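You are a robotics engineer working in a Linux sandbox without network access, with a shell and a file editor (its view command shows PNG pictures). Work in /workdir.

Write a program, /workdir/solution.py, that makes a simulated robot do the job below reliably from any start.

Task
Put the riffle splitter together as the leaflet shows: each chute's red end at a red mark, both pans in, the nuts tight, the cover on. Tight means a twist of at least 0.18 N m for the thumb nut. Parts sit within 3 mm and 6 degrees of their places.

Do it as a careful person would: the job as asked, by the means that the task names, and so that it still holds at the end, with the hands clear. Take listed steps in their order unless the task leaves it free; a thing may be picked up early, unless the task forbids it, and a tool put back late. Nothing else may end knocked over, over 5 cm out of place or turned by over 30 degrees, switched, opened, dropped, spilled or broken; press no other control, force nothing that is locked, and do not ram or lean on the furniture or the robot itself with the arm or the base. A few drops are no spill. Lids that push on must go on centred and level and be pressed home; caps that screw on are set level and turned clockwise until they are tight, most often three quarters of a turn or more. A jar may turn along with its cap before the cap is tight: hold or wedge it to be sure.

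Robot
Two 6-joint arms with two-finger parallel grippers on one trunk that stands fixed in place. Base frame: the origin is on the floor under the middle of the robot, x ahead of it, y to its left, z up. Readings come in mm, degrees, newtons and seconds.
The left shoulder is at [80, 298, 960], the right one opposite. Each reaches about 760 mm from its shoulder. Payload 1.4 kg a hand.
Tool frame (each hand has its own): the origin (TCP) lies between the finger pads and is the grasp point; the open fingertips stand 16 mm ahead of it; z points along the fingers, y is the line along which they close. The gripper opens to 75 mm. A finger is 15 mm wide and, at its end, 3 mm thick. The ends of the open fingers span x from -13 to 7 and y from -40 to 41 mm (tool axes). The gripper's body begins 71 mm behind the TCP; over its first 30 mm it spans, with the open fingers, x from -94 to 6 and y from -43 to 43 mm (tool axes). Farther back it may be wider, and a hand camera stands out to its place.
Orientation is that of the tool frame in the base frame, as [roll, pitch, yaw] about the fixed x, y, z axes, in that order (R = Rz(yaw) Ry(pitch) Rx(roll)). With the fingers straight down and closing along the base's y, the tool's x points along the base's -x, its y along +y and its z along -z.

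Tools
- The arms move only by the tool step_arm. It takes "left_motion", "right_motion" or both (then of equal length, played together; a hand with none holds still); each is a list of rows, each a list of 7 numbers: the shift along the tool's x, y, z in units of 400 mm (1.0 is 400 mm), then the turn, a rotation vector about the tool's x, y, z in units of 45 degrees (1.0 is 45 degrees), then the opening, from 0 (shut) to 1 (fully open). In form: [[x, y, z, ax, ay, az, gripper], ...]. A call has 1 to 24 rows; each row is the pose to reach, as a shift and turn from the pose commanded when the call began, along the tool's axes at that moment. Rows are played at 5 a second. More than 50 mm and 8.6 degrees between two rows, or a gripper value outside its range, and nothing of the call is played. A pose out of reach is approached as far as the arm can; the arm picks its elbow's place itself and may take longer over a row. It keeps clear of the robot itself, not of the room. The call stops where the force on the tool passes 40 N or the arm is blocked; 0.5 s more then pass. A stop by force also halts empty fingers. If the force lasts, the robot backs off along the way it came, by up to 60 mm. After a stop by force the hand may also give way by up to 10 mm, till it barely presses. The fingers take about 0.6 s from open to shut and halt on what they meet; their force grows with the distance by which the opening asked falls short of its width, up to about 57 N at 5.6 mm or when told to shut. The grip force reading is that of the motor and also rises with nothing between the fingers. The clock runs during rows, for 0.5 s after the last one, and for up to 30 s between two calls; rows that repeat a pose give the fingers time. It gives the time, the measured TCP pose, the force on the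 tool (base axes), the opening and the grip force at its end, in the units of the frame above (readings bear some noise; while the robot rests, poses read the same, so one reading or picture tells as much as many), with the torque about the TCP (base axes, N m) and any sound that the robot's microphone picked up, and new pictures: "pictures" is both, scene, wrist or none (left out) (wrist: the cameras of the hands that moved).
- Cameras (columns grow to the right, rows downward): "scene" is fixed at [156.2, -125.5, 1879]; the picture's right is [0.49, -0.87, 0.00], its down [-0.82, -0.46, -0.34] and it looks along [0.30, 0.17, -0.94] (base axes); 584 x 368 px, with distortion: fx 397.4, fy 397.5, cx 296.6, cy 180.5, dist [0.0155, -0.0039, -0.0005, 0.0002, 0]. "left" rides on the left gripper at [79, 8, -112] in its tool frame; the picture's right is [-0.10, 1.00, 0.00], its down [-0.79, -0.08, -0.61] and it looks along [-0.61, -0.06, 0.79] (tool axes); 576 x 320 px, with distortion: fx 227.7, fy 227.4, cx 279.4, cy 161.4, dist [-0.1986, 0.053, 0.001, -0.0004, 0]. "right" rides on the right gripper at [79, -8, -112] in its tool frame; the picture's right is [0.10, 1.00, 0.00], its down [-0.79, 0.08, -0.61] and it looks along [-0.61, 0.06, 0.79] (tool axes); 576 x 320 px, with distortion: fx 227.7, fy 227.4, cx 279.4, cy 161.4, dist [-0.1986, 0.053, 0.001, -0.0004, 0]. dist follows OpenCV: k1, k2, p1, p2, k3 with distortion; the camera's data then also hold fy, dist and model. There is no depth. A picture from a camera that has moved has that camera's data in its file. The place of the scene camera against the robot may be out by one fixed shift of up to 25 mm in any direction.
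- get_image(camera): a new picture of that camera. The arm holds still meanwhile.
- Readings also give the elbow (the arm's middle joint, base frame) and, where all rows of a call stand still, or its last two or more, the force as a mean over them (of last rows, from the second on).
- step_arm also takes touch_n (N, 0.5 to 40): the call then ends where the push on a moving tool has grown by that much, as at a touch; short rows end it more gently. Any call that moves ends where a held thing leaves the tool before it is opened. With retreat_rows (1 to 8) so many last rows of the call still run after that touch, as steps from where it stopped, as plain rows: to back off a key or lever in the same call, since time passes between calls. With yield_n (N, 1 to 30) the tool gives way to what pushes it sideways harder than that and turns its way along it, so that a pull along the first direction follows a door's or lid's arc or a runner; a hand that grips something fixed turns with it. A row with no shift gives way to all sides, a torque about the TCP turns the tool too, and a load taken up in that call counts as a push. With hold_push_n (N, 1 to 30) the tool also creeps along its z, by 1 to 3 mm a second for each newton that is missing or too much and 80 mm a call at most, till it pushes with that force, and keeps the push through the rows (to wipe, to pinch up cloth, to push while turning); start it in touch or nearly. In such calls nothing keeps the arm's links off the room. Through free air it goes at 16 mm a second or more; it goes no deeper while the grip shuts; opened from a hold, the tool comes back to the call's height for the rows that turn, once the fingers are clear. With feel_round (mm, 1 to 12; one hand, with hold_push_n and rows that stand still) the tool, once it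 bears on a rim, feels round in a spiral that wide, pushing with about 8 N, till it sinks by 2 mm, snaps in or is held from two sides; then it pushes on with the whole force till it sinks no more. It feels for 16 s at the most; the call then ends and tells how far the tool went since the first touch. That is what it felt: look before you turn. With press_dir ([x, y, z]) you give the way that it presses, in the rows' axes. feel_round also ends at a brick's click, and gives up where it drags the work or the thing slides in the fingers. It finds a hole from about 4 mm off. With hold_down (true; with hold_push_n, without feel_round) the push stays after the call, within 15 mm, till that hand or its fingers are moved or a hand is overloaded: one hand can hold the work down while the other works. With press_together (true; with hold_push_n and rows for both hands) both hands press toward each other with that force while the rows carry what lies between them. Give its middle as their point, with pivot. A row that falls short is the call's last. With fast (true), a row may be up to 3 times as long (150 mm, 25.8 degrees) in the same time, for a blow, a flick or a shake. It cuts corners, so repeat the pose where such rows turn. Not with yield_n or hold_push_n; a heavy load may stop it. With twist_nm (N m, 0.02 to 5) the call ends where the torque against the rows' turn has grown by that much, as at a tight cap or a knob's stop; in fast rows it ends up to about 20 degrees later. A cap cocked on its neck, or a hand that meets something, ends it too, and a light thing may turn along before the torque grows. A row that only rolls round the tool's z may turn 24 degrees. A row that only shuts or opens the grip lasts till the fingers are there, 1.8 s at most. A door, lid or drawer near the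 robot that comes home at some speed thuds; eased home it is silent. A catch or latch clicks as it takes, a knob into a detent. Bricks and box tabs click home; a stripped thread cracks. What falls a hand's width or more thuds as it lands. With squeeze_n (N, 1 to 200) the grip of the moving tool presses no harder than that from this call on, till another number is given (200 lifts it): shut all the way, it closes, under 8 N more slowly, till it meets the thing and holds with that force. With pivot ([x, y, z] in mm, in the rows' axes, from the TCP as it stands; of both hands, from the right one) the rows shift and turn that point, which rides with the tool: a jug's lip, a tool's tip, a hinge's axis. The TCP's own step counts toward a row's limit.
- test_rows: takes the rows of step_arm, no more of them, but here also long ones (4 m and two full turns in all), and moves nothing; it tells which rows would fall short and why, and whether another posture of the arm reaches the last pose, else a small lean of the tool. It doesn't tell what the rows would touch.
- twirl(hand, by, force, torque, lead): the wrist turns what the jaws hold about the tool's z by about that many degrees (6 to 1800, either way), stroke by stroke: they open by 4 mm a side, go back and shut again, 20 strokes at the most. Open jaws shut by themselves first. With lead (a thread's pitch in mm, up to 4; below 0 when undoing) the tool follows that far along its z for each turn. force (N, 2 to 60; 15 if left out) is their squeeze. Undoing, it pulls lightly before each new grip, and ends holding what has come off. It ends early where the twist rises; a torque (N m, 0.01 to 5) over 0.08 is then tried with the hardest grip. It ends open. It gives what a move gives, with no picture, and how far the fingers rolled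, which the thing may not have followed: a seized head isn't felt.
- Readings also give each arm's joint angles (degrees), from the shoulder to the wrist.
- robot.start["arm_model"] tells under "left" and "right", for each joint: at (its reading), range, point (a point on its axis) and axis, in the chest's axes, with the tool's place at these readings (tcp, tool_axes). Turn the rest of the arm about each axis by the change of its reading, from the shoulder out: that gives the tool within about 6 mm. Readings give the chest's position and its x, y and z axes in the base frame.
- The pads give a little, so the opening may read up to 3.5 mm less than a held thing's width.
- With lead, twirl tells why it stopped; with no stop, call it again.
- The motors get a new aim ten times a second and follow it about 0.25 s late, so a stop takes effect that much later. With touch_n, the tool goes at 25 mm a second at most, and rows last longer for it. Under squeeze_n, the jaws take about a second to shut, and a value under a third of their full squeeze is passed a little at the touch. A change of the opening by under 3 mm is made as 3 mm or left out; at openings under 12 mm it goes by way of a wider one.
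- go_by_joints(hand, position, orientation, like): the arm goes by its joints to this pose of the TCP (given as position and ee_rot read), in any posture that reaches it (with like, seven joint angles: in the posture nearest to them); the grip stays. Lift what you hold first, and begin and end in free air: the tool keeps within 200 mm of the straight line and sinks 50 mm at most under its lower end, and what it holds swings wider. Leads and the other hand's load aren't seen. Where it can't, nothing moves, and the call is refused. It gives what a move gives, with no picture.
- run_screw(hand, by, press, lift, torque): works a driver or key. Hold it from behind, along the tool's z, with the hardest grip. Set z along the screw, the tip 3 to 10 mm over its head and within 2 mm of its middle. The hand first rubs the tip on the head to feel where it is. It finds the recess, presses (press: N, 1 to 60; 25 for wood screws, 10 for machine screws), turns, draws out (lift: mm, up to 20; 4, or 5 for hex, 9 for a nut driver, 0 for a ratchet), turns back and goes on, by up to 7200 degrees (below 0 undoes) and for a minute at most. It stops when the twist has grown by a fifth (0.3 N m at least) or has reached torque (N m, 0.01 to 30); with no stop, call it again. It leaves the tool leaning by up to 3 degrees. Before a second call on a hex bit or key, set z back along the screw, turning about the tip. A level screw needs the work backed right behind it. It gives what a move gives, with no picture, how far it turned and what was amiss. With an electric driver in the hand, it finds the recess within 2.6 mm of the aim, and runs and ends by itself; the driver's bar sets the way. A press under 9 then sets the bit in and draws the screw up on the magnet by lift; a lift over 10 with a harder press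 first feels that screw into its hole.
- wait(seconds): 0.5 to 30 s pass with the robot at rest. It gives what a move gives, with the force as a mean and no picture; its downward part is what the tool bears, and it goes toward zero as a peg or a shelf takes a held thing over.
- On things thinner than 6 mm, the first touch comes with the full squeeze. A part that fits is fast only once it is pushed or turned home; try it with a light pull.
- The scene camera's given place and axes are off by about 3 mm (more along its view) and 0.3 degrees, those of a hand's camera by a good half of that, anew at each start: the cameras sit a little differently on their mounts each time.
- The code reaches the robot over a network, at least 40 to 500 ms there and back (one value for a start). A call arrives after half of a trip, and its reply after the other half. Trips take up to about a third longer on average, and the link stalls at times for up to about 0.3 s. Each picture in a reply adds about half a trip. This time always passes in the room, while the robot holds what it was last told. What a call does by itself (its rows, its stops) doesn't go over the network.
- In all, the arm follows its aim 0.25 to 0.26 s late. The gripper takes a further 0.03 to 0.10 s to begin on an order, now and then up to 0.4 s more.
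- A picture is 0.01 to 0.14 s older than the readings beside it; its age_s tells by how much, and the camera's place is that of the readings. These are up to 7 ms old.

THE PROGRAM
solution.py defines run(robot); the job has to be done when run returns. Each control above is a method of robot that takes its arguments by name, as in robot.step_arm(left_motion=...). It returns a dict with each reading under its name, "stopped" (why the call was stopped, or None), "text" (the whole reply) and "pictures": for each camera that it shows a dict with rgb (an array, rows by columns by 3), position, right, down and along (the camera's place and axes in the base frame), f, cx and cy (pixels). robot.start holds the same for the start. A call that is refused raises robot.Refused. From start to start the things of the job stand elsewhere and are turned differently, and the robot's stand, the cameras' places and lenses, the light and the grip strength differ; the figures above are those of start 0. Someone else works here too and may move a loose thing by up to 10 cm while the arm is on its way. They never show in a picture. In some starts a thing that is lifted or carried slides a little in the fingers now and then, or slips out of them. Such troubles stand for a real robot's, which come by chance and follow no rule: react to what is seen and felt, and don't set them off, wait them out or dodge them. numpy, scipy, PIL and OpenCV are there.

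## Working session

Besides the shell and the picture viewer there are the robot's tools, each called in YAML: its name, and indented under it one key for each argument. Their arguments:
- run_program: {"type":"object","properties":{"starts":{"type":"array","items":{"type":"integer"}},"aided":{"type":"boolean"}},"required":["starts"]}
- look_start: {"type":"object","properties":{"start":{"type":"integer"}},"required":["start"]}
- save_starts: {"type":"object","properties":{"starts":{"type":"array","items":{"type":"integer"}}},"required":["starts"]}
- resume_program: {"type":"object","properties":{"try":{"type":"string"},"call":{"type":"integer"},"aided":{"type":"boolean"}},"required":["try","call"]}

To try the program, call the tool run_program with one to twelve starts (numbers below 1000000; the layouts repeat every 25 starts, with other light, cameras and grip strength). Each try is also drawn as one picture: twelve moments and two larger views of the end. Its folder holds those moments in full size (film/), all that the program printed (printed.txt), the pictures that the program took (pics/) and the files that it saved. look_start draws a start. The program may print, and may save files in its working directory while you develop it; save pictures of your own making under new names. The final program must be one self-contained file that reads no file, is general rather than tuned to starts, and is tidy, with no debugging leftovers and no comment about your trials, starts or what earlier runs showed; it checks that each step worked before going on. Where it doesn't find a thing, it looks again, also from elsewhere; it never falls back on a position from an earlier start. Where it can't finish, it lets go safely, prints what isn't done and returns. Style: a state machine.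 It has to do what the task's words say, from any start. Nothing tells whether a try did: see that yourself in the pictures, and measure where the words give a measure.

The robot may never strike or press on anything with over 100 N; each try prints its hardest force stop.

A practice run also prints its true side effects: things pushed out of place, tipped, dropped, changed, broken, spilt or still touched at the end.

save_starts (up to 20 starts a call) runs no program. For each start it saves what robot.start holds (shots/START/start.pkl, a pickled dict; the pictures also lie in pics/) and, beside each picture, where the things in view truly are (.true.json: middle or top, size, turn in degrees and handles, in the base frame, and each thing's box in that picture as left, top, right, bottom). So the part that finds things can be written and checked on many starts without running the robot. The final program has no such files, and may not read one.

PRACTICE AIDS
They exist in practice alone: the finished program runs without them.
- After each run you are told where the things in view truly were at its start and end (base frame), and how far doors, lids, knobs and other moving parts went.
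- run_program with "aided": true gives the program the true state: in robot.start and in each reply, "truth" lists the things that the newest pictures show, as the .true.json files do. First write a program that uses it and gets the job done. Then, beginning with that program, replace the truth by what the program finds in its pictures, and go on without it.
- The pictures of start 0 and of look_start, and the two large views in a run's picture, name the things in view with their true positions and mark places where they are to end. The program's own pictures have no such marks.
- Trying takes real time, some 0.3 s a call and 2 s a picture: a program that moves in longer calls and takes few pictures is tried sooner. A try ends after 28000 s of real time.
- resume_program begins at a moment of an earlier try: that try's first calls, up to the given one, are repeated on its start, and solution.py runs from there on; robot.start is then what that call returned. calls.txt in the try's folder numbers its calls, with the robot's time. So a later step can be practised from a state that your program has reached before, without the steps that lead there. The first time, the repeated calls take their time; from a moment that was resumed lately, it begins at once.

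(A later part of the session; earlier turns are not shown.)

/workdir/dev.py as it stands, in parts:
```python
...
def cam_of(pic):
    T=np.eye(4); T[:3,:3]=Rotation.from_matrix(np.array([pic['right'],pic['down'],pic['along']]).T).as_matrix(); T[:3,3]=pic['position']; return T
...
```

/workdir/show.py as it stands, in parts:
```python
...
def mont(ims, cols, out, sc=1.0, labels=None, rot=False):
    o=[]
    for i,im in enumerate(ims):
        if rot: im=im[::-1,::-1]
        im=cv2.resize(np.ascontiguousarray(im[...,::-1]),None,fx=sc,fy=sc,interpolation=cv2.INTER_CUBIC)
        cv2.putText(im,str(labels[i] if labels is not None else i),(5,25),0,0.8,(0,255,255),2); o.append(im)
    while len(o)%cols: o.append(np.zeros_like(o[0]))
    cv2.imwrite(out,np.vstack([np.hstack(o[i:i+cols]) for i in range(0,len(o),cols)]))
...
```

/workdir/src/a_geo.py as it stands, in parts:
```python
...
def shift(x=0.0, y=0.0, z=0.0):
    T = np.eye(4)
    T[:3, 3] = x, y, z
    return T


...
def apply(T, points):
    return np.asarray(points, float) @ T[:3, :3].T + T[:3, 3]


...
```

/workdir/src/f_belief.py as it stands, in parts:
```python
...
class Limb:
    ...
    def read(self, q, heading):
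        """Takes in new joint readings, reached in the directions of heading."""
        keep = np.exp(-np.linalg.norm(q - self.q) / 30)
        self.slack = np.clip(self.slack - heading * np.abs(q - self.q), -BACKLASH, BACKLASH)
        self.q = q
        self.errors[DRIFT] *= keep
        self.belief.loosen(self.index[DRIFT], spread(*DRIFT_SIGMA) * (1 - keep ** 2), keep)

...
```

```bash
cd /workdir; cat src/c_parts.py src/d_kin.py src/e_view.py
```

```text
# ---------------------------------------------------------------- the parts
# Each part has its origin in the middle of its underside, z up. The frame, the pans, the hopper and
# the cover are long in y; a chute is long in x, with its red end toward +x.

D = dict(base_x=100, base_y=142, base_lo=6.6, base_z=7.4, wall_x=29.3, wall_in=89.2, wall_out=94.4, wall_z=113.3, shelf_x=15.9,
         shelf_y=142.3, shelf_z=113.3, shelf_t=7, stud_y=128.3, stud_r=3.3, stud_z=131, pitch=18.03, div_x=27, div_z=92,
         floor_z=62, floor_x=31, floor_t=1, rail_in=27, rail_out=29.1, rail_lo=86.2, rail_z=92.5, mark=5.8,
         bay_far=97, bay_near=33, bay_y=92, bay_z=15.5, bay_t=3,
         chute_x=25.9, chute_y=7.3, chute_z=50, chute_rim=6.45, chute_end=25.1, red_in=18.5, red_out=25.8, red_y=5.75,
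         pan_x=29, pan_y=86.4, pan_z=42, pan_bx=26.5, pan_by=85.8,
         hop_x=45.1, hop_y=93.2, hop_z=46, hop_bx=26.3, hop_by=94, hop_band=37.5, ear_x=15.5, ear_y=142, ear_z=3.5, hole=128.4,
         cov_x=47, cov_y=95, cov_z=9.5, cov_t=.5, knob_r=12.4, knob_lo=20.4, knob_z=33, nut_r=13, nut_z=16, nut_lo=6)


def frame_shape(d=D):
    s = Shape()
    s.box((-d['base_x'], d['base_x']), (-d['base_y'], d['base_y']), (d['base_lo'], d['base_z']), BLUE)
    s.box((-d['floor_x'], d['floor_x']), (-d['wall_in'], d['wall_in']), (d['floor_z'] - d['floor_t'], d['floor_z']), STEEL)
    for k in (1, -1):
        s.box((-d['wall_x'], d['wall_x']), (k * d['wall_in'], k * d['wall_out']), (d['base_z'], d['wall_z']), BLUE)
        s.box((-d['shelf_x'], d['shelf_x']), (k * d['wall_out'], k * d['shelf_y']),
              (d['shelf_z'] - d['shelf_t'], d['shelf_z']), BLUE)
        s.box((k * (d['bay_far'] - d['bay_t']), k * d['bay_far']), (-d['bay_y'], d['bay_y']), (d['base_z'], d['bay_z']), BLUE)
        s.rod((0, k * d['stud_y'], d['shelf_z']), (0, k * d['stud_y'], d['stud_z']), d['stud_r'], STEEL)
        s.rod((0, k * d['stud_y'], 8), (0, k * d['stud_y'], 107), 5, STEEL, False)
        s.box((k * d['rail_in'], k * d['rail_out']), (-d['wall_in'], d['wall_in']), (d['rail_lo'], d['rail_z']), STEEL, False)
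        for i in range(5):
            for end in (1, -1):
                y = k * d['pitch'] * (4.5 - 2 * i) + end * d['mark']
                s.mark((k * d['rail_in'], y, d['rail_z']), (k * d['rail_out'], y, d['rail_z']), end * EY, EZ)
                s.mark((k * d['rail_out'], y, d['rail_lo']), (k * d['rail_out'], y, d['rail_z']), end * EY, k * EX)
            y = k * d['pitch'] * (4.5 - 2 * i)
            s.mark((k * d['rail_in'], y - 4, d['rail_z']), (k * d['rail_in'], y + 4, d['rail_z']), -k * EX, EZ)
            s.mark((k * d['rail_out'], y - 4, d['rail_lo']), (k * d['rail_out'], y + 4, d['rail_lo']), -EZ, k * EX)
    for i in range(-4, 5):
        y = d['pitch'] * i
        s.box((-d['div_x'], d['div_x']), (y - .8, y + .8), (d['floor_z'], d['div_z']), STEEL, False)
        s.rim((-24, y, d['div_z']), (24, y, d['div_z']))
    return s


def chute_shape(d=D):
    s = Shape()
    x, y, z = d['chute_x'], d['chute_y'], d['chute_z']
    s.box((-x, x), (-y, y), (0, z), STEEL, LOWER)
    for k in (1, -1):
        s.rim((-24, k * d['chute_rim'], z), (16, k * d['chute_rim'], z))
        s.mark((19, k * d['red_y'], z), (25.5, k * d['red_y'], z), k * EY, EZ)
    s.mark((d['red_in'], -4.5, z), (d['red_in'], 4.5, z), -EX, EZ)
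    s.mark((d['red_out'], -4.5, z), (d['red_out'], 4.5, z), EX, EZ)
    s.rim((-d['chute_end'], -4.5, z), (-d['chute_end'], 4.5, z))
    return s


def pan_shape(d=D):
    s = Shape()
    s.tub((d['pan_bx'], d['pan_by']), (d['pan_x'] + .6, d['pan_y'] + .6), (0, d['pan_z']), 1.2, LOWER)
    s.box((-d['pan_bx'], d['pan_bx']), (-d['pan_by'], d['pan_by']), (0, 1), STEEL, False)
    s.rims_round(d['pan_x'], d['pan_y'], d['pan_z'])
    return s


def hopper_shape(d=D):
    s = Shape()
    top = d['hop_x'] + 1, d['hop_y'] + 1
    s.tub((d['hop_bx'], d['hop_by']), top, (0, d['hop_band']), 2, LOWER)
    s.tub(top, top, (d['hop_band'], d['hop_z']), 2, False)
    for k in (1, -1):
        s.box((-d['ear_x'], d['ear_x']), (k * d['hop_by'], k * d['ear_y']), (0, d['ear_z']), STEEL)
    s.rims_round(d['hop_x'], d['hop_y'], d['hop_z'])
    return s


def cover_shape(d=D):
    s = Shape()
    s.box((-d['cov_x'], d['cov_x']), (-d['cov_y'], d['cov_y']), (d['cov_z'] - d['cov_t'], d['cov_z']), STEEL)
    s.rod((0, 0, d['knob_lo']), (0, 0, d['knob_z']), d['knob_r'], BLACK)
    s.rod((0, 0, d['cov_z']), (0, 0, d['knob_lo']), 6, BLACK, False)
    return s


def nut_shape(d=D):
    s = Shape()
    s.rod((0, 0, d['nut_lo']), (0, 0, d['nut_z']), d['nut_r'], BLACK)
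    s.rod((0, 0, 0), (0, 0, d['nut_lo']), 7, BLACK, False)
    return s


BUILD = dict(frame=frame_shape, chute=chute_shape, pan=pan_shape, hopper=hopper_shape, cover=cover_shape, nut=nut_shape)
SHAPES = {kind: build() for kind, build in BUILD.items()}


def finger_corners(width, side):
    """Corners of a finger's hull in the tool frame."""
    steps = ((16, -3, 3), (-10, -27, 7.6), (-40, -55, 19.6), (-55, -94, 25), (-71, -94, 25))
    return np.array([(x, side * (width / 2 + y), z) for z, back, thick in steps for x in (6, back) for y in (0, thick)])


# ---------------------------------------------------------------- kinematics

LIMITS = np.array([[-148, 173], [-88, 118], [27, 175], [-88, 88], [2, 178], [-118, 118]], float)
UPPER_ARM, FOREARM, FOREARM_RISE, WRIST_DROP = 264.0, 245.0, 60.0, 74.0
WRIST_TO_TCP = np.array([44.0, 0, 166.3])
DOWN = np.diag([-1.0, 1, -1, 1])      # fingers down, camera toward the robot


def chain(sign, q):
    """Tool pose in the base frame, and each joint's axis and a point on it; sign is 1 left and -1 right."""
    angles = np.radians([-sign * q[0], q[1], q[2] - 90, q[3] - 90, sign * (q[4] - 90), sign * q[5]])
    links = ((60, 300 * sign, 960), (20, 0, 0), (0, 0, UPPER_ARM), (FOREARM, 0, FOREARM_RISE), (0, 0, -WRIST_DROP), (0, 0, 0))
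    T, axes, points = np.eye(4), np.zeros((6, 3)), np.zeros((6, 3))
    for j, (axis, way) in enumerate(zip((2, 1, 1, 1, 0, 2), (-sign, 1, 1, 1, sign, sign))):
        T[:3, 3] += T[:3, :3] @ links[j]
        axes[j], points[j] = way * T[:3, axis], T[:3, 3]
        u, v, c, s = (axis + 1) % 3, (axis + 2) % 3, np.cos(angles[j]), np.sin(angles[j])
        T[:3, u], T[:3, v] = c * T[:3, u] + s * T[:3, v], c * T[:3, v] - s * T[:3, u]
    return T @ DOWN @ shift(*WRIST_TO_TCP), axes, points


def joints_for(sign, T):
    """Joint angles for a tool pose in the base frame; None beyond the arm's length."""
    wrist = apply(T, -WRIST_TO_TCP) - [60, 300 * sign, 960]
    heading = np.degrees(np.arctan2(wrist[1], wrist[0]))
    R = rz(-heading) @ T @ DOWN
    pitch, side, roll = np.arctan2(R[0, 2], R[2, 2]), np.arcsin(np.clip(-R[1, 2], -1, 1)), np.arctan2(R[1, 0], R[1, 1])
    out = np.hypot(*wrist[:2]) - 20 + WRIST_DROP * np.sin(pitch)
    up = wrist[2] + WRIST_DROP * np.cos(pitch)
    fore = np.hypot(FOREARM, FOREARM_RISE)
    cosine = (out ** 2 + up ** 2 - UPPER_ARM ** 2 - fore ** 2) / (2 * UPPER_ARM * fore)
    if abs(cosine) > 1:
        return None
    bend = np.arccos(cosine)
    shoulder = np.arctan2(out, up) - np.arctan2(fore * np.sin(bend), UPPER_ARM + fore * cosine)
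    elbow = bend + np.arctan2(FOREARM_RISE, FOREARM)
    return np.r_[-sign * heading, np.degrees([shoulder, elbow, pitch + np.pi - shoulder - elbow,
                                              np.pi / 2 + sign * side, sign * roll])]


def joint_room(q):
    """Degrees left to the nearest joint limit."""
    return -99.0 if q is None else float(np.minimum(q - LIMITS[:, 0], LIMITS[:, 1] - q).min())


def twists(axes, points):
    """Columns (shift of the origin, turn) per degree about each axis."""
    return np.vstack([np.cross(points, axes).T * np.radians(1), axes.T])


def body_twists(T):
    """Twists of the shifts along, and turns about, a pose's own axes."""
    return np.hstack([np.vstack([T[:3, :3], np.zeros((3, 3))]), twists(T[:3, :3].T, np.tile(T[:3, 3], (3, 1)))])


# ---------------------------------------------------------------- pictures

GAMMA = 2.2
MIXES = np.array([[-1, 0, 1], [1, -1.3, .3], [-.8, -.2, 0], [.1, .45, .45], [.3, .4, .3]], np.float32)
BLUR_BIAS = np.array([.17, .65, -.48, 0, 0])        # pixels by which blur moves each kind of edge outward
BLUENESS = np.array([0, 3, 0, 2, 0, 1])             # order of the materials in hue; 0 where it is not certain


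class View:
    """A picture of a hand camera: its lens, its colours and which pixels the hand leaves free."""

    def __init__(self, picture, mount, width):
        self.lens = np.array([[picture['f'], 0, picture['cx']], [0, picture.get('fy', picture['f']), picture['cy']],
                              [0, 0, 1]])
        self.dist = np.array(picture.get('dist', np.zeros(5)), float)
        rgb = picture['rgb'].astype(np.float32)
        self.size = rgb.shape[1::-1]
        fingers = self.covered(mount, finger_corners(width, 1)) | self.covered(mount, finger_corners(width, -1))
        hand = fingers | self.covered(mount, corners_of((-94, 6), (-43, 43), (-58, -100)))
        grey = rgb[cv2.erode(fingers, np.ones((11, 11), np.uint8)) > 0].mean(0)
        self.rgb = rgb = rgb * (grey.mean() / grey)
        self.free = cv2.distanceTransform(1 - hand, cv2.DIST_L2, 3)
        self.light = cv2.GaussianBlur(100 * (rgb / 100) ** GAMMA, (0, 0), 0.5)

    def covered(self, mount, corners):
        """The pixels behind a convex piece of the hand."""
        seen = apply(inv(mount), np.linspace(corners[:, None], corners[None], 6).reshape(-1, 3))
        pixels = self.project(seen[seen[:, 2] > 0.4 * np.linalg.norm(seen, axis=1)])
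        return cv2.fillConvexPoly(np.zeros(self.size[::-1], np.uint8), cv2.convexHull(pixels.round().astype(np.int32)), 1)

    def project(self, points):
        xy = points[:, :2] / np.maximum(points[:, 2:], 1e-3)
        x, y = xy.T
        k1, k2, p1, p2, k3 = self.dist
        r = x * x + y * y
        bent = xy * (1 + r * (k1 + r * (k2 + r * k3)))[:, None]
        bent += np.c_[2 * p1 * x * y + p2 * (r + 2 * x * x), p1 * (r + 2 * y * y) + 2 * p2 * x * y]
        return bent * np.diag(self.lens)[:2] + self.lens[:2, 2]

    def slopes(self, points):
        """Pixels per mm along the camera's axes."""
        return np.stack([(self.project(points + 0.1 * e) - self.project(points)) / 0.1 for e in np.eye(3)], -1)

    def rays(self, pixels):
        xy = cv2.undistortPointsIter(np.asarray(pixels, float).reshape(-1, 1, 2), self.lens, self.dist, None, None,
                                     (cv2.TERM_CRITERIA_COUNT, 20, 0)).reshape(-1, 2)
        return unit(np.c_[xy, np.ones(len(xy))])

    def sample(self, image, pixels):
        return cv2.remap(image, pixels.astype(np.float32), None, cv2.INTER_LINEAR, borderMode=cv2.BORDER_REPLICATE)

    def open_at(self, pixels):
        """Whether pixels lie in the picture and clear of the hand."""
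        inside = ((pixels > 2) & (pixels < np.array(self.size) - 3)).all(-1)
        return inside & (self.sample(self.free, np.clip(pixels, -1, 1e4).reshape(len(pixels), -1, 2))
                         .reshape(inside.shape) > 2.5)

    def find_edges(self, pixels, normals, kinds, sigma, masked=True):
        """Offset along each normal, and strength, of the edge of that kind which is both strong and near."""
        reach = np.ceil(2.5 * sigma.max())
        steps = np.arange(-reach - 3, reach + 3.1, 0.5)
        grid = pixels[:, None] + (steps + BLUR_BIAS[kinds, None])[..., None] * normals[:, None]
        along = normals[:, None, ::-1] * [1, -1]
        colours = sum(self.sample(self.light, grid + k * along) for k in (-2, -0.7, 0.7, 2)) / 4
        level = (gaussian_filter1d(colours.mean(-1), 4, axis=1) + 10) * 1.76
        signal = np.einsum('nsc,nc->ns', colours, MIXES[kinds])
        soft = gaussian_filter1d(signal, 0.8, axis=1)
        ridge = np.minimum(gaussian_filter1d(signal, 1.6, axis=1, order=2) * -12,
                           3 * (soft - np.maximum(np.roll(soft, 4, 1), np.roll(soft, -4, 1))))
        response = np.where(kinds[:, None] == RIDGE, ridge, gaussian_filter1d(signal, 1.4, axis=1, order=1) * -6) / level
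        if masked:
            response *= self.open_at(grid)
        offsets, left, middle, right = steps[6:-6], response[:, 5:-7], response[:, 6:-6], response[:, 7:-5]
        score = np.where((middle >= left) & (middle > right), np.sqrt(middle.clip(0, 0.6)), 0)
        at = (score * np.exp(-0.5 * (offsets / sigma[:, None]) ** 2)).argmax(1)
        a, b, c, s = (v[np.arange(len(at)), at] for v in (left, middle, right, score))
        return offsets[at] + 0.25 * (a - c) / np.minimum(a - 2 * b + c, -1e-6) * (s > 0), b * (s > 0)
```

```bash
cd /workdir; cat src/f_belief.py src/h_arm.py dev.py
```

```text
# ---------------------------------------------------------------- what is known, and how well
# One Kalman filter holds the bench's height, each arm's hidden errors and the pose of each part.
# Its coordinates are those of the base frame, but with z = 0 on the bench top.

OFFSETS, DRIFT, MOUNT = slice(0, 6), slice(6, 12), slice(12, 18)
DRIFT_SIGMA = np.array([.2, .25, .3, .3, .3, .3])
BACKLASH = np.array([.15, .05, .05, .05, .11, .11])


class Limb:
    """The hidden errors of one arm and its camera."""

    def __init__(self, belief, sign, mount):
        self.belief, self.sign, self.given_mount = belief, sign, mount
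        self.errors = np.zeros(18)
        self.index = belief.grow(spread(*[2.5] * 6, *DRIFT_SIGMA, 1.3, 1.3, 2.8, .2, .2, .2))
        self.q, self.slack = np.zeros(6), np.zeros(6)
        belief.limbs.append(self)

    def read(self, q, heading):
        """Takes in new joint readings, reached in the directions of heading."""
        keep = np.exp(-np.linalg.norm(q - self.q) / 30)
        self.slack = np.clip(self.slack - heading * np.abs(q - self.q), -BACKLASH, BACKLASH)
        self.q = q
        self.errors[DRIFT] *= keep
        self.belief.loosen(self.index[DRIFT], spread(*DRIFT_SIGMA) * (1 - keep ** 2), keep)

    def hidden(self):
        """True joint angles less their readings."""
        return self.errors[OFFSETS] + self.errors[DRIFT] + self.slack

    def mount(self):
        return self.given_mount @ shift(*self.errors[MOUNT][:3]) @ turn(self.errors[MOUNT][3:])

    def where(self, q=None):
        return shift(z=-self.belief.height) @ chain(self.sign, (self.q if q is None else q) + self.hidden())[0]

    def joints(self, pose):
        """The readings at which the tool truly has this pose."""
        q = joints_for(self.sign, shift(z=self.belief.height) @ pose)
        return None if q is None else q - self.hidden()

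    def placed(self):
        """The tool's pose, and its twist for each entry of the state."""
        T, axes, points = chain(self.sign, self.q + self.hidden())
        rates = np.zeros((6, len(self.belief.cov)))
        rates[2, 0] = -1
        rates[:, self.index[OFFSETS]] = rates[:, self.index[DRIFT]] = twists(axes, points - self.belief.height * EZ)
        return shift(z=-self.belief.height) @ T, rates

    def camera(self):
        T, rates = self.placed()
        T = T @ self.mount()
        rates[:, self.index[MOUNT]] = body_twists(T)
        return T, rates


def image_normals(view, local, points, tangents, outs):
    """Pixels of edge points, their outward normals in the picture, and how squarely each edge is seen."""
    seen = apply(local, points)
    pixels = view.project(seen)
    along = view.project(seen + tangents @ local[:3, :3].T) - pixels
    normals = unit(along[:, ::-1] * [1, -1])
    outward = np.sum((view.project(seen + outs @ local[:3, :3].T) - pixels) * normals, 1)
    return pixels, np.where(outward[:, None] < 0, -normals, normals), np.linalg.norm(along, axis=1) * seen[:, 2] / view.lens[0, 0]


class Part:
    """A part with its pose on its holder: the bench (None), a limb or another part."""
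    masked = True

    def __init__(self, belief, kind, pose, cov, holder=None):
        self.belief, self.kind, self.shape = belief, kind, SHAPES.get(kind)
        self.holder, self.pose = holder, pose
        self.index = belief.grow(cov) if cov is not None else None
        self.match = self.shown = 0

    def where(self):
        return self.holder.where() @ self.pose if self.holder else self.pose

    def placed(self):
        T, rates = self.holder.placed() if self.holder else (np.eye(4), np.zeros((6, len(self.belief.cov))))
        T = T @ self.pose
        if self.index is not None:
            rates[:, self.index] = body_twists(T)
        return T, rates

    def put(self, holder, where, cov):
        self.holder, self.pose = holder, inv(holder.where()) @ where if holder else where
        self.belief.loosen(self.index, cov, 0)

    def edges(self, view, camera):
        """The edge points that the camera sees: their places on the part, normals in the picture and kinds."""
        local = inv(camera) @ self.where()
        eye = inv(local)[:3, 3]
        points, tangents, outs, materials, kinds = self.shape.outline(eye, np.clip(np.linalg.norm(eye) / 40, 3, 9))
        pixels, normals, square = image_normals(view, local, points, tangents, outs)
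        keep = (apply(local, points)[:, 2] > 30) & view.open_at(pixels) & (square > 0.2)
        points, pixels, normals, materials, kinds = (a[keep] for a in (points, pixels, normals, materials, kinds))
        if not len(points):
            return points, normals, kinds
        seen = apply(local, points)
        rays = np.vstack([unit(seen), view.rays(pixels + 2.2 * normals), view.rays(pixels - 1.2 * normals)])
        depth, material = (a.reshape(3, -1) for a in self.belief.cast(camera, rays, self))
        far, border = np.linalg.norm(seen, axis=1), kinds < 0
        kinds = np.where(border, np.where(materials == BLACK, DARK, HUE), kinds)
        plain = (material[1] != materials) & (material[2] == materials) & ((kinds == DARK) | (BLUENESS[material[1]] > 0))
        keep = (depth[0] > far - 3) & (depth[1] > far - 12) & (plain | ~border)
        flip = (kinds == HUE) & (BLUENESS[materials] < BLUENESS[material[1]])
        return points[keep], np.where(flip[:, None], -normals, normals)[keep], kinds[keep]


class Fingers(Part):
    """The open fingers' outline, which tells how the camera sits on the hand."""
    masked = False

    def __init__(self, limb, width):
        super().__init__(limb.belief, 'fingers', np.eye(4), None, limb)
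        lines = (((6, 2.9, 12), (6, 6.65, -9), 1), ((6, 9.2, -17), (6, 17.9, -38), 1), ((-15.2, 0, 8), (-36.6, 0, -25), -1))
        self.lines = np.array([[(point + width / 2 * EY) * flip, unit(np.subtract(b, a)) * flip, out * EY * flip]
                               for a, b, out in lines for point in np.linspace(a, b, 9) for flip in (1, np.array([1, -1, 1]))])

    def edges(self, view, camera):
        normals = image_normals(view, inv(camera) @ self.where(), *self.lines.transpose(1, 0, 2))[1]
        return self.lines[:, 0], normals, np.full(len(normals), DARK)


class Belief:
    def __init__(self, height):
        self.height, self.cov = height, spread(20)
        self.limbs, self.parts = [], []

    def grow(self, cov):
        old = len(self.cov)
        self.cov = block_diag(self.cov, cov)
        return np.arange(old, len(self.cov))

    def loosen(self, index, cov, keep=1.0):
        self.cov[index] *= keep
        self.cov[:, index] *= keep
        self.cov[np.ix_(index, index)] += cov

    def add(self, kind, pose, cov):
        self.parts.append(Part(self, kind, pose, cov))
        return self.parts[-1]

    def save(self):
        return (self.height, [limb.errors.copy() for limb in self.limbs], [(part, part.pose) for part in self.parts],
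                self.cov.copy())

    def restore(self, saved, change=None):
        self.height, self.cov, self.parts = saved[0], saved[3].copy(), [part for part, _ in saved[2]]
        change = np.zeros(len(self.cov)) if change is None else change
        self.height += change[0]
        for limb, errors in zip(self.limbs, saved[1]):
            limb.errors = errors + change[limb.index]
        for part, pose in saved[2]:
            part.pose = pose @ shift(*change[part.index[:3]]) @ turn(change[part.index[3:]])

    def cast(self, camera, rays, extra=None):
        """Depth and material along rays of the camera."""
        down = -rays @ camera[2, :3]
        depth = np.where(down > 0.05, camera[2, 3] / np.maximum(down, 0.05) + 2, np.inf)
        material = np.where(down > 0.05, BENCH, NOTHING)
        for part in self.parts + [extra] * (extra is not None and extra not in self.parts):
            local = inv(camera) @ part.where()
            near = np.flatnonzero(np.linalg.norm(np.cross(rays, apply(local, part.shape.middle)), axis=1) < part.shape.radius)
            if len(near):
                d, m = part.shape.cast(inv(local)[:3, 3], rays[near] @ local[:3, :3])
                front = d < depth[near]
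                depth[near[front]], material[near[front]] = d[front], m[front]
        return depth, material

    @staticmethod
    def rows(view, camera, part, points, normals):
        """Where points of a part fall in the picture, and how their shifts along normals depend on the state."""
        pose, rates = part.placed()
        world = apply(pose, points)
        seen = apply(inv(camera[0]), world)
        pull = np.einsum('ni,nij->nj', normals, view.slopes(seen)) @ camera[0][:3, :3].T
        return view.project(seen), np.c_[pull, np.cross(world, pull) * np.radians(1)], rates - camera[1]

    def observe(self, view, limb, parts, rounds=5):
        """Fits the state to the edges of these parts in one picture; each part notes how well it matched."""
        saved, prior = self.save(), self.cov.copy()
        change, cov = np.zeros(len(prior)), prior
        for step in range(rounds):
            found, camera = [], limb.camera()
            for part in parts:
                points, normals, kinds = part.edges(view, camera[0])
                part.shown, part.match = len(points), 0.0
                if len(points) < 4:
                    continue
                pixels, rows, rates = self.rows(view, camera, part, points, normals)
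                wide, tight = (np.sqrt(np.sum(rows @ (rates @ c @ rates.T) * rows, 1).clip(0)) for c in (prior, cov))
                sigma = np.maximum(np.minimum(wide, 14) * 0.5 ** step, 2 * tight.clip(0.5, 7))
                offset, strength = view.find_edges(pixels, normals, kinds, sigma, part.masked)
                weight = np.clip(strength / 0.25, 0, 1) ** 2 * (strength > 0.06)
                part.match = float(np.mean((strength > 0.08) & (np.abs(offset) < 1.5)))
                found.append((part, points, normals, pixels + offset[:, None] * normals, weight, sigma))
            for _ in range(3):
                info, drive, camera = np.zeros_like(prior), np.zeros(len(prior)), limb.camera()
                for part, points, normals, goals, weight, sigma in found:
                    pixels, rows, rates = self.rows(view, camera, part, points, normals)
                    miss = np.sum((goals - pixels) * normals, 1)
                    w = weight / (1 + (miss / (0.8 * sigma)) ** 2) ** 2 / (1.0 + (0.5 * sigma) ** 2)
                    info += rates.T @ (rows.T * w @ rows) @ rates
                    drive += rates.T @ (rows.T @ (w * miss))
                cov = np.linalg.solve(np.eye(len(prior)) + prior @ info, prior)
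                change = cov @ (drive + info @ change)
                self.restore(saved, change)
        self.cov = (cov + cov.T) / 2
        return found


# ---------------------------------------------------------------- moving an arm
# Friction keeps each joint behind its command by about PLAY, so commands lead the wanted angles by that much.

PLAY = np.array([.3, 1.25, .85, .75, .65, .58])
FULL_WIDTH = 75.0


def read_pose(reply, side):
    T = shift(*reply[side + '_position'])
    T[:3, :3] = Rotation.from_euler('xyz', reply[side + '_ee_rot'], degrees=True).as_matrix()
    return T


def camera_pose(picture):
    T = shift(*picture['position'])
    T[:3, :3] = Rotation.from_matrix(np.array([picture['right'], picture['down'], picture['along']]).T).as_matrix()
    return T


def blend(A, B, share):
    return nudge(A, gap(A, B) * share)


def eased(count):
    """Shares of a way that starts briskly and ends slowly."""
    t = np.arange(1, count + 1) / count
    return t * (1 + t - t * t) if count > 2 else t


class Arm(Limb):
    def __init__(self, robot, belief, side):
        self.robot, self.side, self.picture = robot, side, robot.start['pictures'][side]
        super().__init__(belief, 1 if side == 'left' else -1, inv(read_pose(robot.start, side)) @ camera_pose(self.picture))
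        self.heading, self.sag, self.load = np.zeros(6), np.zeros(6), None
        self.take(robot.start)
        self.command, self.opening = self.q.copy(), self.width

    def take(self, reply):
        q = joints_for(self.sign, read_pose(reply, self.side))
        listed = np.array(reply[self.side + '_joint angles'], float)[[0, 1, 3, 4, 5, 6]]
        self.read(listed if q is None or np.abs(q - listed).max() > 1 else q, self.heading)
        self.width, self.reply = reply[self.side + '_width'], reply
        self.picture = (reply.get('pictures') or {}).get(self.side)

    def send(self, commands, openings=None, look=False, **options):
        """Plays joint commands, one a row; returns False if the arm was stopped on the way."""
        openings = np.broadcast_to(self.opening if openings is None else openings, len(commands))
        rows, last = [], self.command
        for command, opening in zip(np.clip(commands, LIMITS[:, 0] + .3, LIMITS[:, 1] - .3), openings):
            step = gap(chain(self.sign, last)[0], chain(self.sign, command)[0])
            count = int(max(np.linalg.norm(step[:3]) / 44, np.linalg.norm(step[3:]) / 7.6)) + 1
            rows += [(q, opening) for q in np.linspace(last, command, count + 1)[1:]]
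            last = command
        while rows:
            batch, rows = rows[:24], rows[24:]
            back, motion = inv(chain(self.sign, self.command)[0]), []
            for q, opening in batch:
                T = back @ chain(self.sign, q)[0]
                motion.append(np.r_[T[:3, 3] / 400, rotvec(T) / 45, np.clip(opening / FULL_WIDTH, 0, 1)].tolist())
            if look and not rows:
                options['pictures'] = 'wrist'
            reply = self.robot.step_arm(**{self.side + '_motion': motion}, **options)
            self.command, self.opening = batch[-1][0], float(batch[-1][1])
            self.take(reply)
            if reply['stopped'] or any('out of reach' in key for key in reply):
                self.command = self.q + self.sag
                return False
        return True

    def led(self, path, least=0.06):
        """The commands under which the joints pass through the readings of path."""
        at, command, commands, first = self.q, self.command, [], np.zeros(6)
        for q in path:
            moving = np.abs(q - at) > least
            self.heading = np.where(moving, np.sign(q - at), self.heading)
            first = np.where((first == 0) & moving, self.heading, first) if len(commands) < 3 else first
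            command, at = np.where(moving, q + self.sag + self.heading * PLAY, command), np.where(moving, q, at)
            commands.append(command)
        taut = self.q + self.sag + 0.8 * first * PLAY
        return [np.where(first * (taut - self.command) > 0, taut, self.command)] + commands

    def follow(self, path, rest=1, **options):
        commands = self.led(path)
        return self.send(commands + commands[-1:] * rest, **options)

    def straight(self, goal, pace):
        """Readings along a straight way to goal, about pace mm a row; None if part of it is out of reach."""
        here = self.where()
        way = gap(here, goal)
        count = int(max(np.linalg.norm(way[:3]), np.linalg.norm(way[3:]) * 4) / pace) + 1
        path = [self.joints(blend(here, goal, share)) for share in eased(count)]
        return None if any(q is None for q in path) else path


import os; os.environ["OPENBLAS_NUM_THREADS"]="1"
import glob, pickle, sys, time, json, os
for _f in sorted(glob.glob('/workdir/src/*.py')): exec(compile(open(_f).read(), _f, 'exec'))
np.set_printoptions(precision=2, suppress=True, linewidth=200)
def cam_of(pic):
    T=np.eye(4); T[:3,:3]=Rotation.from_matrix(np.array([pic['right'],pic['down'],pic['along']]).T).as_matrix(); T[:3,3]=pic['position']; return T
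def tool_of(rep,side):
    T=np.eye(4); T[:3,:3]=Rotation.from_euler('xyz',rep[side+'_ee_rot'],degrees=True).as_matrix(); T[:3,3]=rep[side+'_position']; return T
SIGN=dict(left=1,right=-1)
def qof(r,side): return joints_for(SIGN[side],tool_of(r,side))
def new_belief(r0):
    B=Belief(740.)
    for side in SIGN:
        Limb(B,SIGN[side],inv(tool_of(r0,side))@cam_of(r0['pictures'][side]))
    return B
def draw(B,view,limb,found=None,sc=2,parts=None):
    im=cv2.resize((255*(view.rgb/255)**.75).clip(0,255).astype(np.uint8),None,fx=sc,fy=sc,interpolation=cv2.INTER_CUBIC)
    cam=limb.camera()[0]
    def dot(p,c,r=1.0): cv2.circle(im,tuple(np.round(((p+.5)*sc-.5)*16).astype(int)),int(16*r),c,-1,cv2.LINE_AA,4)
    if found is None:
        for part in parts or B.parts:
            pts,n,k=part.edges(view,cam)
            for p in view.project(apply(inv(cam)@part.where(),pts)): dot(p,(0,255,0))
    for part,pts,n,goals,w,sig in found or []:
        px=view.project(apply(inv(cam)@part.where(),pts)); m=np.sum((goals-px)*n,1)
        for p,g,ww,mm in zip(px,goals,w,m):
            dot(p,(0,255,0) if ww>0 and abs(mm)<1 else (255,255,0) if ww>0 else (255,0,255))
    return im
KIND={'splitter frame':'frame','chute':'chute','catch pan':'pan','hopper':'hopper','dust cover':'cover','thumb nut':'nut'}
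def truth_parts(start):
    out={}
    for f in glob.glob(f'/workdir/shots/{start%25}/pics/*.true.json'):
        for t in json.load(open(f))['things']:
            if t['name'] in KIND: out[(KIND[t['name']],*t['centre'][:2])]=t['yaw']
    return [(k,flat(x,y,0,(yaw+90 if k=='chute' else wrap(yaw+90,180)))) for (k,x,y),yaw in out.items()]
def ortho(v,T,pose,xs,ys,z,res):
    X,Y=np.meshgrid(np.arange(xs[1],xs[0],-res),np.arange(ys[1],ys[0],-res),indexing='ij')
    P=apply(inv(T)@pose,np.c_[X.ravel(),Y.ravel(),np.full(X.size,z)]); px=v.project(P).reshape(*X.shape,2)
    im=cv2.remap(v.rgb.astype(np.float32),px.astype(np.float32),None,cv2.INTER_CUBIC)
    return (255*(im.clip(0,255)/255)**.75).astype(np.uint8)
def grid(im,xs,ys,res,step=10):
    im=im.copy()
    for x in range(int(np.ceil(xs[0]/step))*step,int(xs[1])+1,step):
        r=int(round((xs[1]-x)/res)); cv2.line(im,(0,r),(12,r),(0,255,0),1); cv2.putText(im,str(x),(14,r+4),0,.4,(0,255,0),1)
        for y in range(int(np.ceil(ys[0]/step))*step,int(ys[1])+1,step): cv2.circle(im,(int(round((ys[1]-y)/res)),r),1,(0,255,0),-1)
    for y in range(int(np.ceil(ys[0]/step))*step,int(ys[1])+1,step):
        c=int(round((ys[1]-y)/res)); cv2.putText(im,str(y),(c-12,im.shape[0]-4),0,.4,(0,255,0),1)
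    return im
```

View /workdir/start0/pics/000_scene.png

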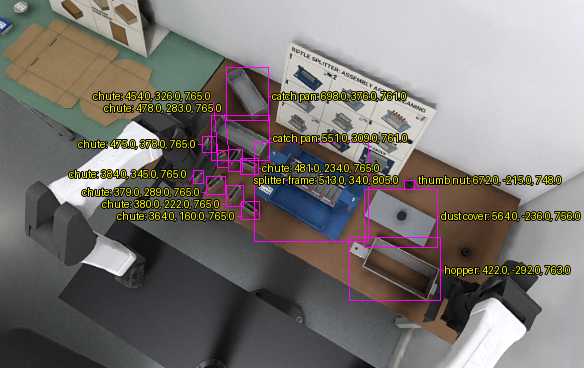

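```bash
cd /workdir; cat solution.py show.py; cat t11.py t10.py t9.py; ls pics tmp start0/pics shots/0 shots/0/pics; python3 -c "
import json
t=json.load(open('shots/0/pics/000_scene.true.json'))
print(json.dumps(t)[:3000])
"
```

```text
exec(open('/workdir/dev.py').read())
def run(robot):
    B=Belief(740.); A=Arm(robot,B,'left'); rng=np.random.default_rng(1); log=[]
    for c,lean in (([400,250,130],5),([500,60,190],25)):
        base=shift(*c)@ry(-lean)@DOWN
        A.follow(A.straight(base,30))
        for pace in (4,8,16):
            for rest in (0,2):
                for k in range(7):
                    g=nudge(base,np.r_[rng.uniform(-15,15,2),(-1)**k*rng.uniform(10,25),rng.uniform(-2,2,3)])
                    q0=A.q.copy(); p=A.straight(g,pace); A.follow(p,rest)
                    log.append((c[0],pace,rest,q0,p[-1],A.q.copy(),A.command.copy(),A.heading.copy(),gap(g,A.where())))
    pickle.dump(log,open('log.pkl','wb'))
import sys, pickle, cv2, numpy as np
def pics(path):
    return [list(r['pictures'].values())[0] for r in pickle.load(open(path,'rb'))]
def mont(ims, cols, out, sc=1.0, labels=None, rot=False):
    o=[]
    for i,im in enumerate(ims):
        if rot: im=im[::-1,::-1]
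        im=cv2.resize(np.ascontiguousarray(im[...,::-1]),None,fx=sc,fy=sc,interpolation=cv2.INTER_CUBIC)
        cv2.putText(im,str(labels[i] if labels is not None else i),(5,25),0,0.8,(0,255,255),2); o.append(im)
    while len(o)%cols: o.append(np.zeros_like(o[0]))
    cv2.imwrite(out,np.vstack([np.hstack(o[i:i+cols]) for i in range(0,len(o),cols)]))
if __name__=='__main__':
    P=pics(sys.argv[1]); idx=eval(sys.argv[2]); 
    mont([P[i]['rgb'] for i in idx], int(sys.argv[3]), sys.argv[5], float(sys.argv[4]), list(idx), len(sys.argv)>6)
exec(open('dev.py').read())
from show import mont
o=[]
for st in (0,3,6,9,13,18,21,22):
    r=pickle.load(open(f'shots/{st}/start.pkl','rb'))
    side='left' if st%2==0 else 'right'
    v=View(r['pictures'][side],inv(tool_of(r,side))@cam_of(r['pictures'][side]),75)
    c=cv2.GaussianBlur(v.rgb,(0,0),1.0); s=c.sum(-1)+15; R,G,Bl=c.transpose(2,0,1)
    warm=(R-Bl)/s; red=(R-np.maximum(G,Bl))/s
    h=cv2.applyColorMap(np.clip(128+warm*500,0,255).astype(np.uint8),cv2.COLORMAP_TURBO)[...,::-1]
    h2=cv2.applyColorMap(np.clip(128+red*300,0,255).astype(np.uint8),cv2.COLORMAP_TURBO)[...,::-1]
    o+=[v.rgb.clip(0,255).astype(np.uint8),h,h2]
    print(st,np.percentile(warm[(red>.04)&(red<.2)],[10,50,90]),np.percentile(red[(warm>.08)],[10,50,90,99,99.8]))
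mont(o[:12]+o[15:21],3,'tmp/a.png',1,None,True)
exec(open('dev.py').read())
for st in (25,29):
    L=pickle.load(open(f'runs/009_start{st}/log.pkl','rb'))
    for c in (400,500):
      for pace in (4,8,16):
        R=[l for l in L if l[0]==c and l[1]==pace]
        e=np.array([(l[5]-l[4]) for l in R]); h=np.array([l[7] for l in R]); g=np.array([l[8] for l in R])
        print(st,c,pace,'bias',e.mean(0),'over',(e*h).mean(0),'sd',(e-e.mean(0)-h*(e*h).mean(0)).std(0),'xyz rms',np.sqrt((g**2).mean(0))[:3])
for l in L[:14]: print(l[4]-l[3],l[5]-l[4])
exec(open('dev.py').read())
from scipy.optimize import least_squares
def lines(w,p):
    t0,s0,t1,s1,xb0,xb1,zt=p; P=[];Tn=[];O=[]
    for sg in (1,-1):
        for z in np.linspace(12,-9,8): P.append((6,sg*(w/2+t0-s0*z),z)); Tn.append((0,-sg*s0,1)); O.append((0,sg,0))
        for z in np.linspace(-17,-38,8): P.append((6,sg*(w/2+t1-s1*(z+25)),z)); Tn.append((0,-sg*s1,1)); O.append((0,sg,0))
        for f in np.linspace(0,1,10): P.append((xb0+f*(xb1-xb0),sg*w/2,8-f*33)); Tn.append((xb1-xb0,0,-33)); O.append((0,-sg,0))
    return np.array(P),unit(Tn),np.array(O,float)
p0=np.array([4.8,.175,12.2,.415,-12,-45,14.])
data=[]
for st in range(25):
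    r=pickle.load(open(f'shots/{st}/start.pkl','rb'))
    for side in SIGN:
        M=inv(tool_of(r,side))@cam_of(r['pictures'][side]); v=View(r['pictures'][side],M,75); v.free[:]=9; data.append([v,M,np.zeros(6)])
def meas(v,M,p,sig):
    P,Tn,O=lines(75,p); S=apply(inv(M),P); px=v.project(S); al=v.project(apply(inv(M),P+Tn))-px; n=unit(al[:,::-1]*[1,-1])
    n*=np.sign(np.sum((v.project(apply(inv(M),P+O))-px)*n,1))[:,None]
    off,stg=best_peaks(*v.responses(px,n,np.full(len(P),DARK),np.ceil(2.5*sig)),np.full(len(P),sig))
    return px+(off+.48)[:,None]*n,n,np.clip(stg/.25,0,1)*(stg>.06)
p=p0.copy()
for sig in (4,3,2,1.5,1.2):
    H=np.eye(7)*1e-3; b=np.zeros(7); al=[]
    for d in data:
        v,M,e=d; Me=lambda e:M@shift(*e[:3])@turn(e[3:]); g,n,w=meas(v,Me(e),p,sig)
        f=lambda e,p:np.sum((v.project(apply(inv(Me(e)),lines(75,p)[0]))-g)*n,1)*w
        s=least_squares(lambda e:np.r_[f(e,p),e[:3]/1.5*.5,e[3:]/.2*.5],e,loss='cauchy',f_scale=.5*sig); d[2]=s.x
        r=f(s.x,p); al.append(r[w>.5]); W=1/(1+(r/(.5*sig))**2)
        Je=np.array([(f(s.x+1e-3*k,p)-r)/1e-3 for k in np.eye(6)]).T; Jp=np.array([(f(s.x,p+1e-3*k)-r)/1e-3 for k in np.eye(7)]).T
        A=Je.T*W@Je+np.diag([1/9]*3+[6.25]*3); C=Je.T*W@Jp
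        H+=Jp.T*W@Jp-C.T@np.linalg.solve(A,C); b-=Jp.T@(W*r)
    p=p+np.linalg.solve(H,b); E=np.array([d[2] for d in data]); print(sig,p.round(3).tolist(),1.48*np.median(abs(np.concatenate(al))),E[::2].mean(0),E[1::2].mean(0),E.std(0))
print(np.sqrt(np.diag(np.linalg.inv(A)))*.5)
pics:

shots/0:
pics
start.pkl

shots/0/pics:
000_left.json
000_left.png
000_left.true.json
000_right.json
000_right.png
000_right.true.json
000_scene.json
000_scene.png
000_scene.true.json

start0/pics:
000_left.json
000_left.png
000_right.json
000_right.png
000_scene.json
000_scene.png

tmp:
a.png
b.png
ba.pkl
ba1.0.pkl
ba2.2.pkl
bb1.5.pkl
bb2.2.pkl
c.png
cal25.pkl
cal27.pkl
g1.txt
g2.txt
left.png
mont0.png
mont1.png
mont2.png
o10.png
o11.png
o12.png
o13.png
o14.png
o15.png
o16.png
o17.png
o18.png
o19.png
o20.png
o21.png
o22.png
o23.png
o24.png
o25.png
o26.png
o27.png
o28.png
o29.png
o30.png
o31.png
o32.png
o33.png
o34.png
o35.png
o36.png
o37.png
o38.png
o39.png
o40.png
o41.png
o9.png
right.png
s0_left.png
s0_right.png
s0_scene.png
z.png
{"time_s": 0.0, "things": [{"name": "splitter frame", "centre": [513.0, 34.0, 805.0], "size": [284.0, 200.0, 131.0], "yaw": -92.0, "tilt": 0, "foot_top_z": [740.0, 871.0], "box": [254, 142, 368, 241]}, {"name": "chute", "centre": [364.0, 160.0, 765.0], "size": [14.0, 52.0, 50.0], "yaw": 175.0, "tilt": 0, "foot_top_z": [740.0, 790.0], "box": [241, 201, 259, 219]}, {"name": "chute", "centre": [380.0, 222.0, 765.0], "size": [14.0, 52.0, 50.0], "yaw": 85.0, "tilt": 0, "foot_top_z": [740.0, 790.0], "box": [226, 185, 243, 206]}, {"name": "chute", "centre": [379.0, 289.0, 765.0], "size": [14.0, 52.0, 50.0], "yaw": 72.0, "tilt": 0, "foot_top_z": [740.0, 790.0], "box": [206, 176, 225, 194]}, {"name": "chute", "centre": [384.0, 345.0, 765.0], "size": [14.0, 52.0, 50.0],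 "yaw": -109.0, "tilt": 0, "foot_top_z": [740.0, 790.0], "box": [193, 170, 203, 183]}, {"name": "chute", "centre": [411.0, 417.0, 765.0], "size": [14.0, 52.0, 50.0], "yaw": 94.0, "tilt": 0, "foot_top_z": [740.0, 790.0]}, {"name": "chute", "centre": [481.0, 234.0, 765.0], "size": [14.0, 52.0, 50.0], "yaw": -176.0, "tilt": 0, "foot_top_z": [740.0, 790.0], "box": [240, 158, 258, 174]}, {"name": "chute", "centre": [478.0, 283.0, 765.0], "size": [14.0, 52.0, 50.0], "yaw": 90.0, "tilt": 0, "foot_top_z": [740.0, 790.0], "box": [228, 149, 242, 171]}, {"name": "chute", "centre": [454.0, 326.0, 765.0], "size": [14.0, 52.0, 50.0], "yaw": -119.0, "tilt": 0, "foot_top_z": [740.0, 790.0], "box": [217, 150, 228, 167]}, {"name": "chute", "centre": [475.0, 378.0, 765.0], "size": [14.0, 52.0, 50.0], "yaw": -83.0, "tilt": 0, "foot_top_z": [740.0, 790.0], "box": [202, 136, 216, 152]}, {"name": "chute", "centre": [457.0, 470.0, 765.0], "size": [14.0, 52.0, 50.0], "yaw": 115.0, "tilt": 0, "foot_top_z": [740.0, 790.0]}, {"name": "catch pan", "centre": [551.0, 309.0, 761.0], "size": [174.0, 60.0, 42.0], "yaw": -91.0, "tilt": 0, "foot_top_z": [740.0, 782.0], "box": [211, 115, 269, 160]}, {"name": "catch pan", "centre": [698.0, 376.0, 761.0], "size": [174.0, 60.0, 42.0], "yaw": -119.0, "tilt": 0, "foot_top_z": [740.0, 782.0], "box": [226, 67, 268, 120]}, {"name": "hopper", "centre": [422.0, -292.0, 763.0], "size": [284.0, 92.0, 46.0], "yaw": 91.0, "tilt": 0, "foot_top_z": [740.0, 786.0], "box": [349, 237, 440, 300]}, {"name": "dust cover", "centre": [564.0, -236.0, 756.0], "size": [190.0, 94.0, 33.0], "yaw": -91.0, "tilt": 0, "foot_top_z": [740.0, 773.0], "box": [364, 189, 437, 247]}, {"name": "thumb nut", "centre": [672.0, -215.0, 748.0], "size": [26.0, 26.0, 16.0], "yaw": 116.0, "tilt": 0, "foot_top_z":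 [740.0, 756.0], "box": [404, 180, 414, 189]}]}
```

```bash
cd /workdir; python3 show.py runs/005_start0/log.pkl "range(0,42,3)" 3 0.9 tmp/a.png r
```

```text
(no output)
```

View /workdir/tmp/a.png

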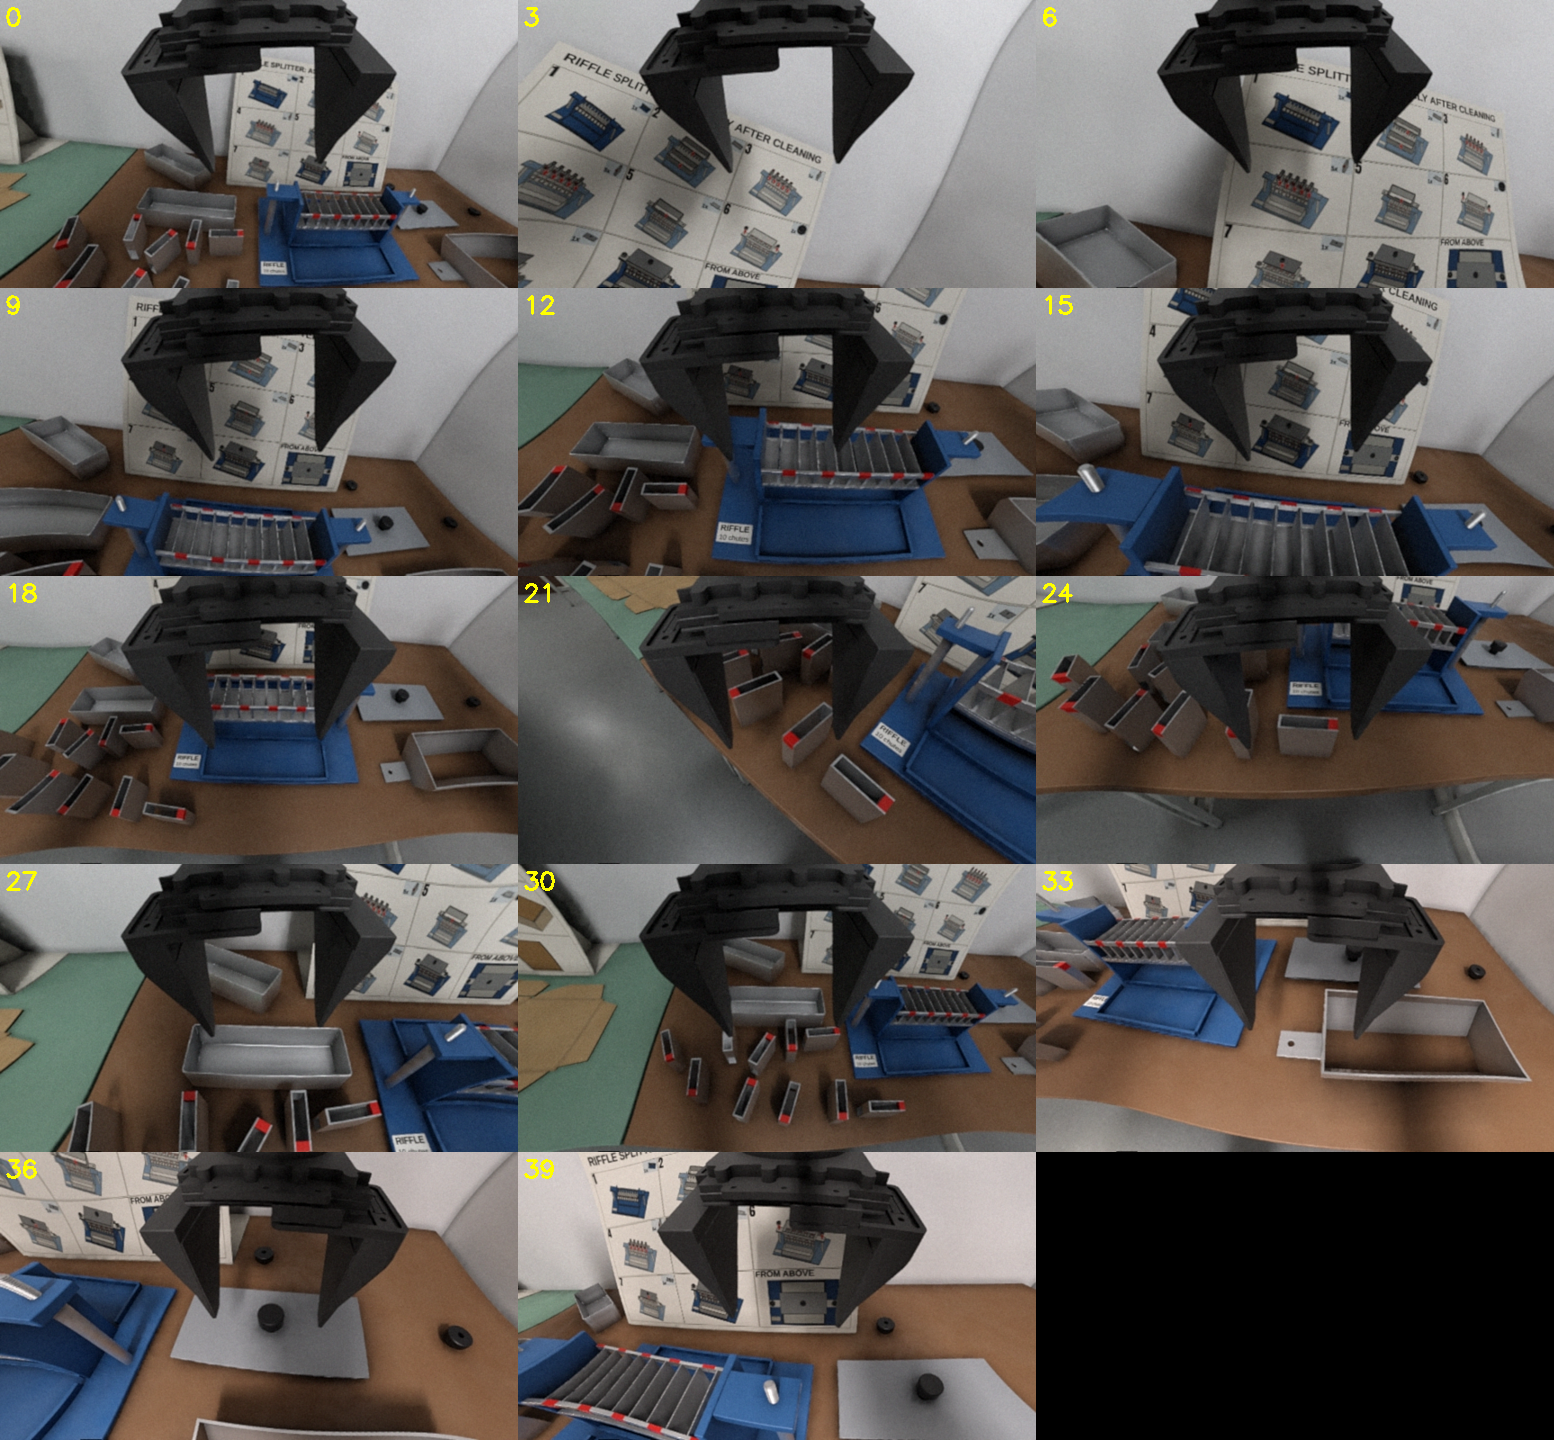

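```bash
cd /workdir; cat > t12.py <<'E'
exec(open('dev.py').read())
from show import mont
names={}
o=[]
for st in range(25):
    for f in glob.glob(f'shots/{st}/pics/*.true.json'):
        for t in json.load(open(f))['things']: names[t['name']]=names.get(t['name'],0)+1
    r=pickle.load(open(f'shots/{st}/start.pkl','rb')); p=r['pictures']['scene']
    T=shift(z=-740)@cam_of(p)
    X,Y=np.meshgrid(np.arange(900,240,-2.5),np.arange(640,-640,-2.5),indexing='ij')
    P=apply(inv(T),np.c_[X.ravel(),Y.ravel(),np.zeros(X.size)])
    px=cv2.projectPoints(P,np.zeros(3),np.zeros(3),np.array([[p['f'],0,p['cx']],[0,p['fy'],p['cy']],[0,0,1]]),np.array(p['dist'],float))[0].reshape(*X.shape,2)
    im=cv2.remap(p['rgb'],px.astype(np.float32),None,cv2.INTER_CUBIC)
    for x in range(300,901,100):
        for y in range(-600,601,100): cv2.circle(im,(int((640-y)/2.5),int((900-x)/2.5)),1,(0,255,0),-1)
    o.append(im)
print(names)
mont(o[:15],3,'tmp/a.png',1)
E
python3 t12.py
```

```text
{'splitter frame': 75, 'chute': 750, 'catch pan': 150, 'hopper': 75, 'dust cover': 75, 'thumb nut': 75}
```

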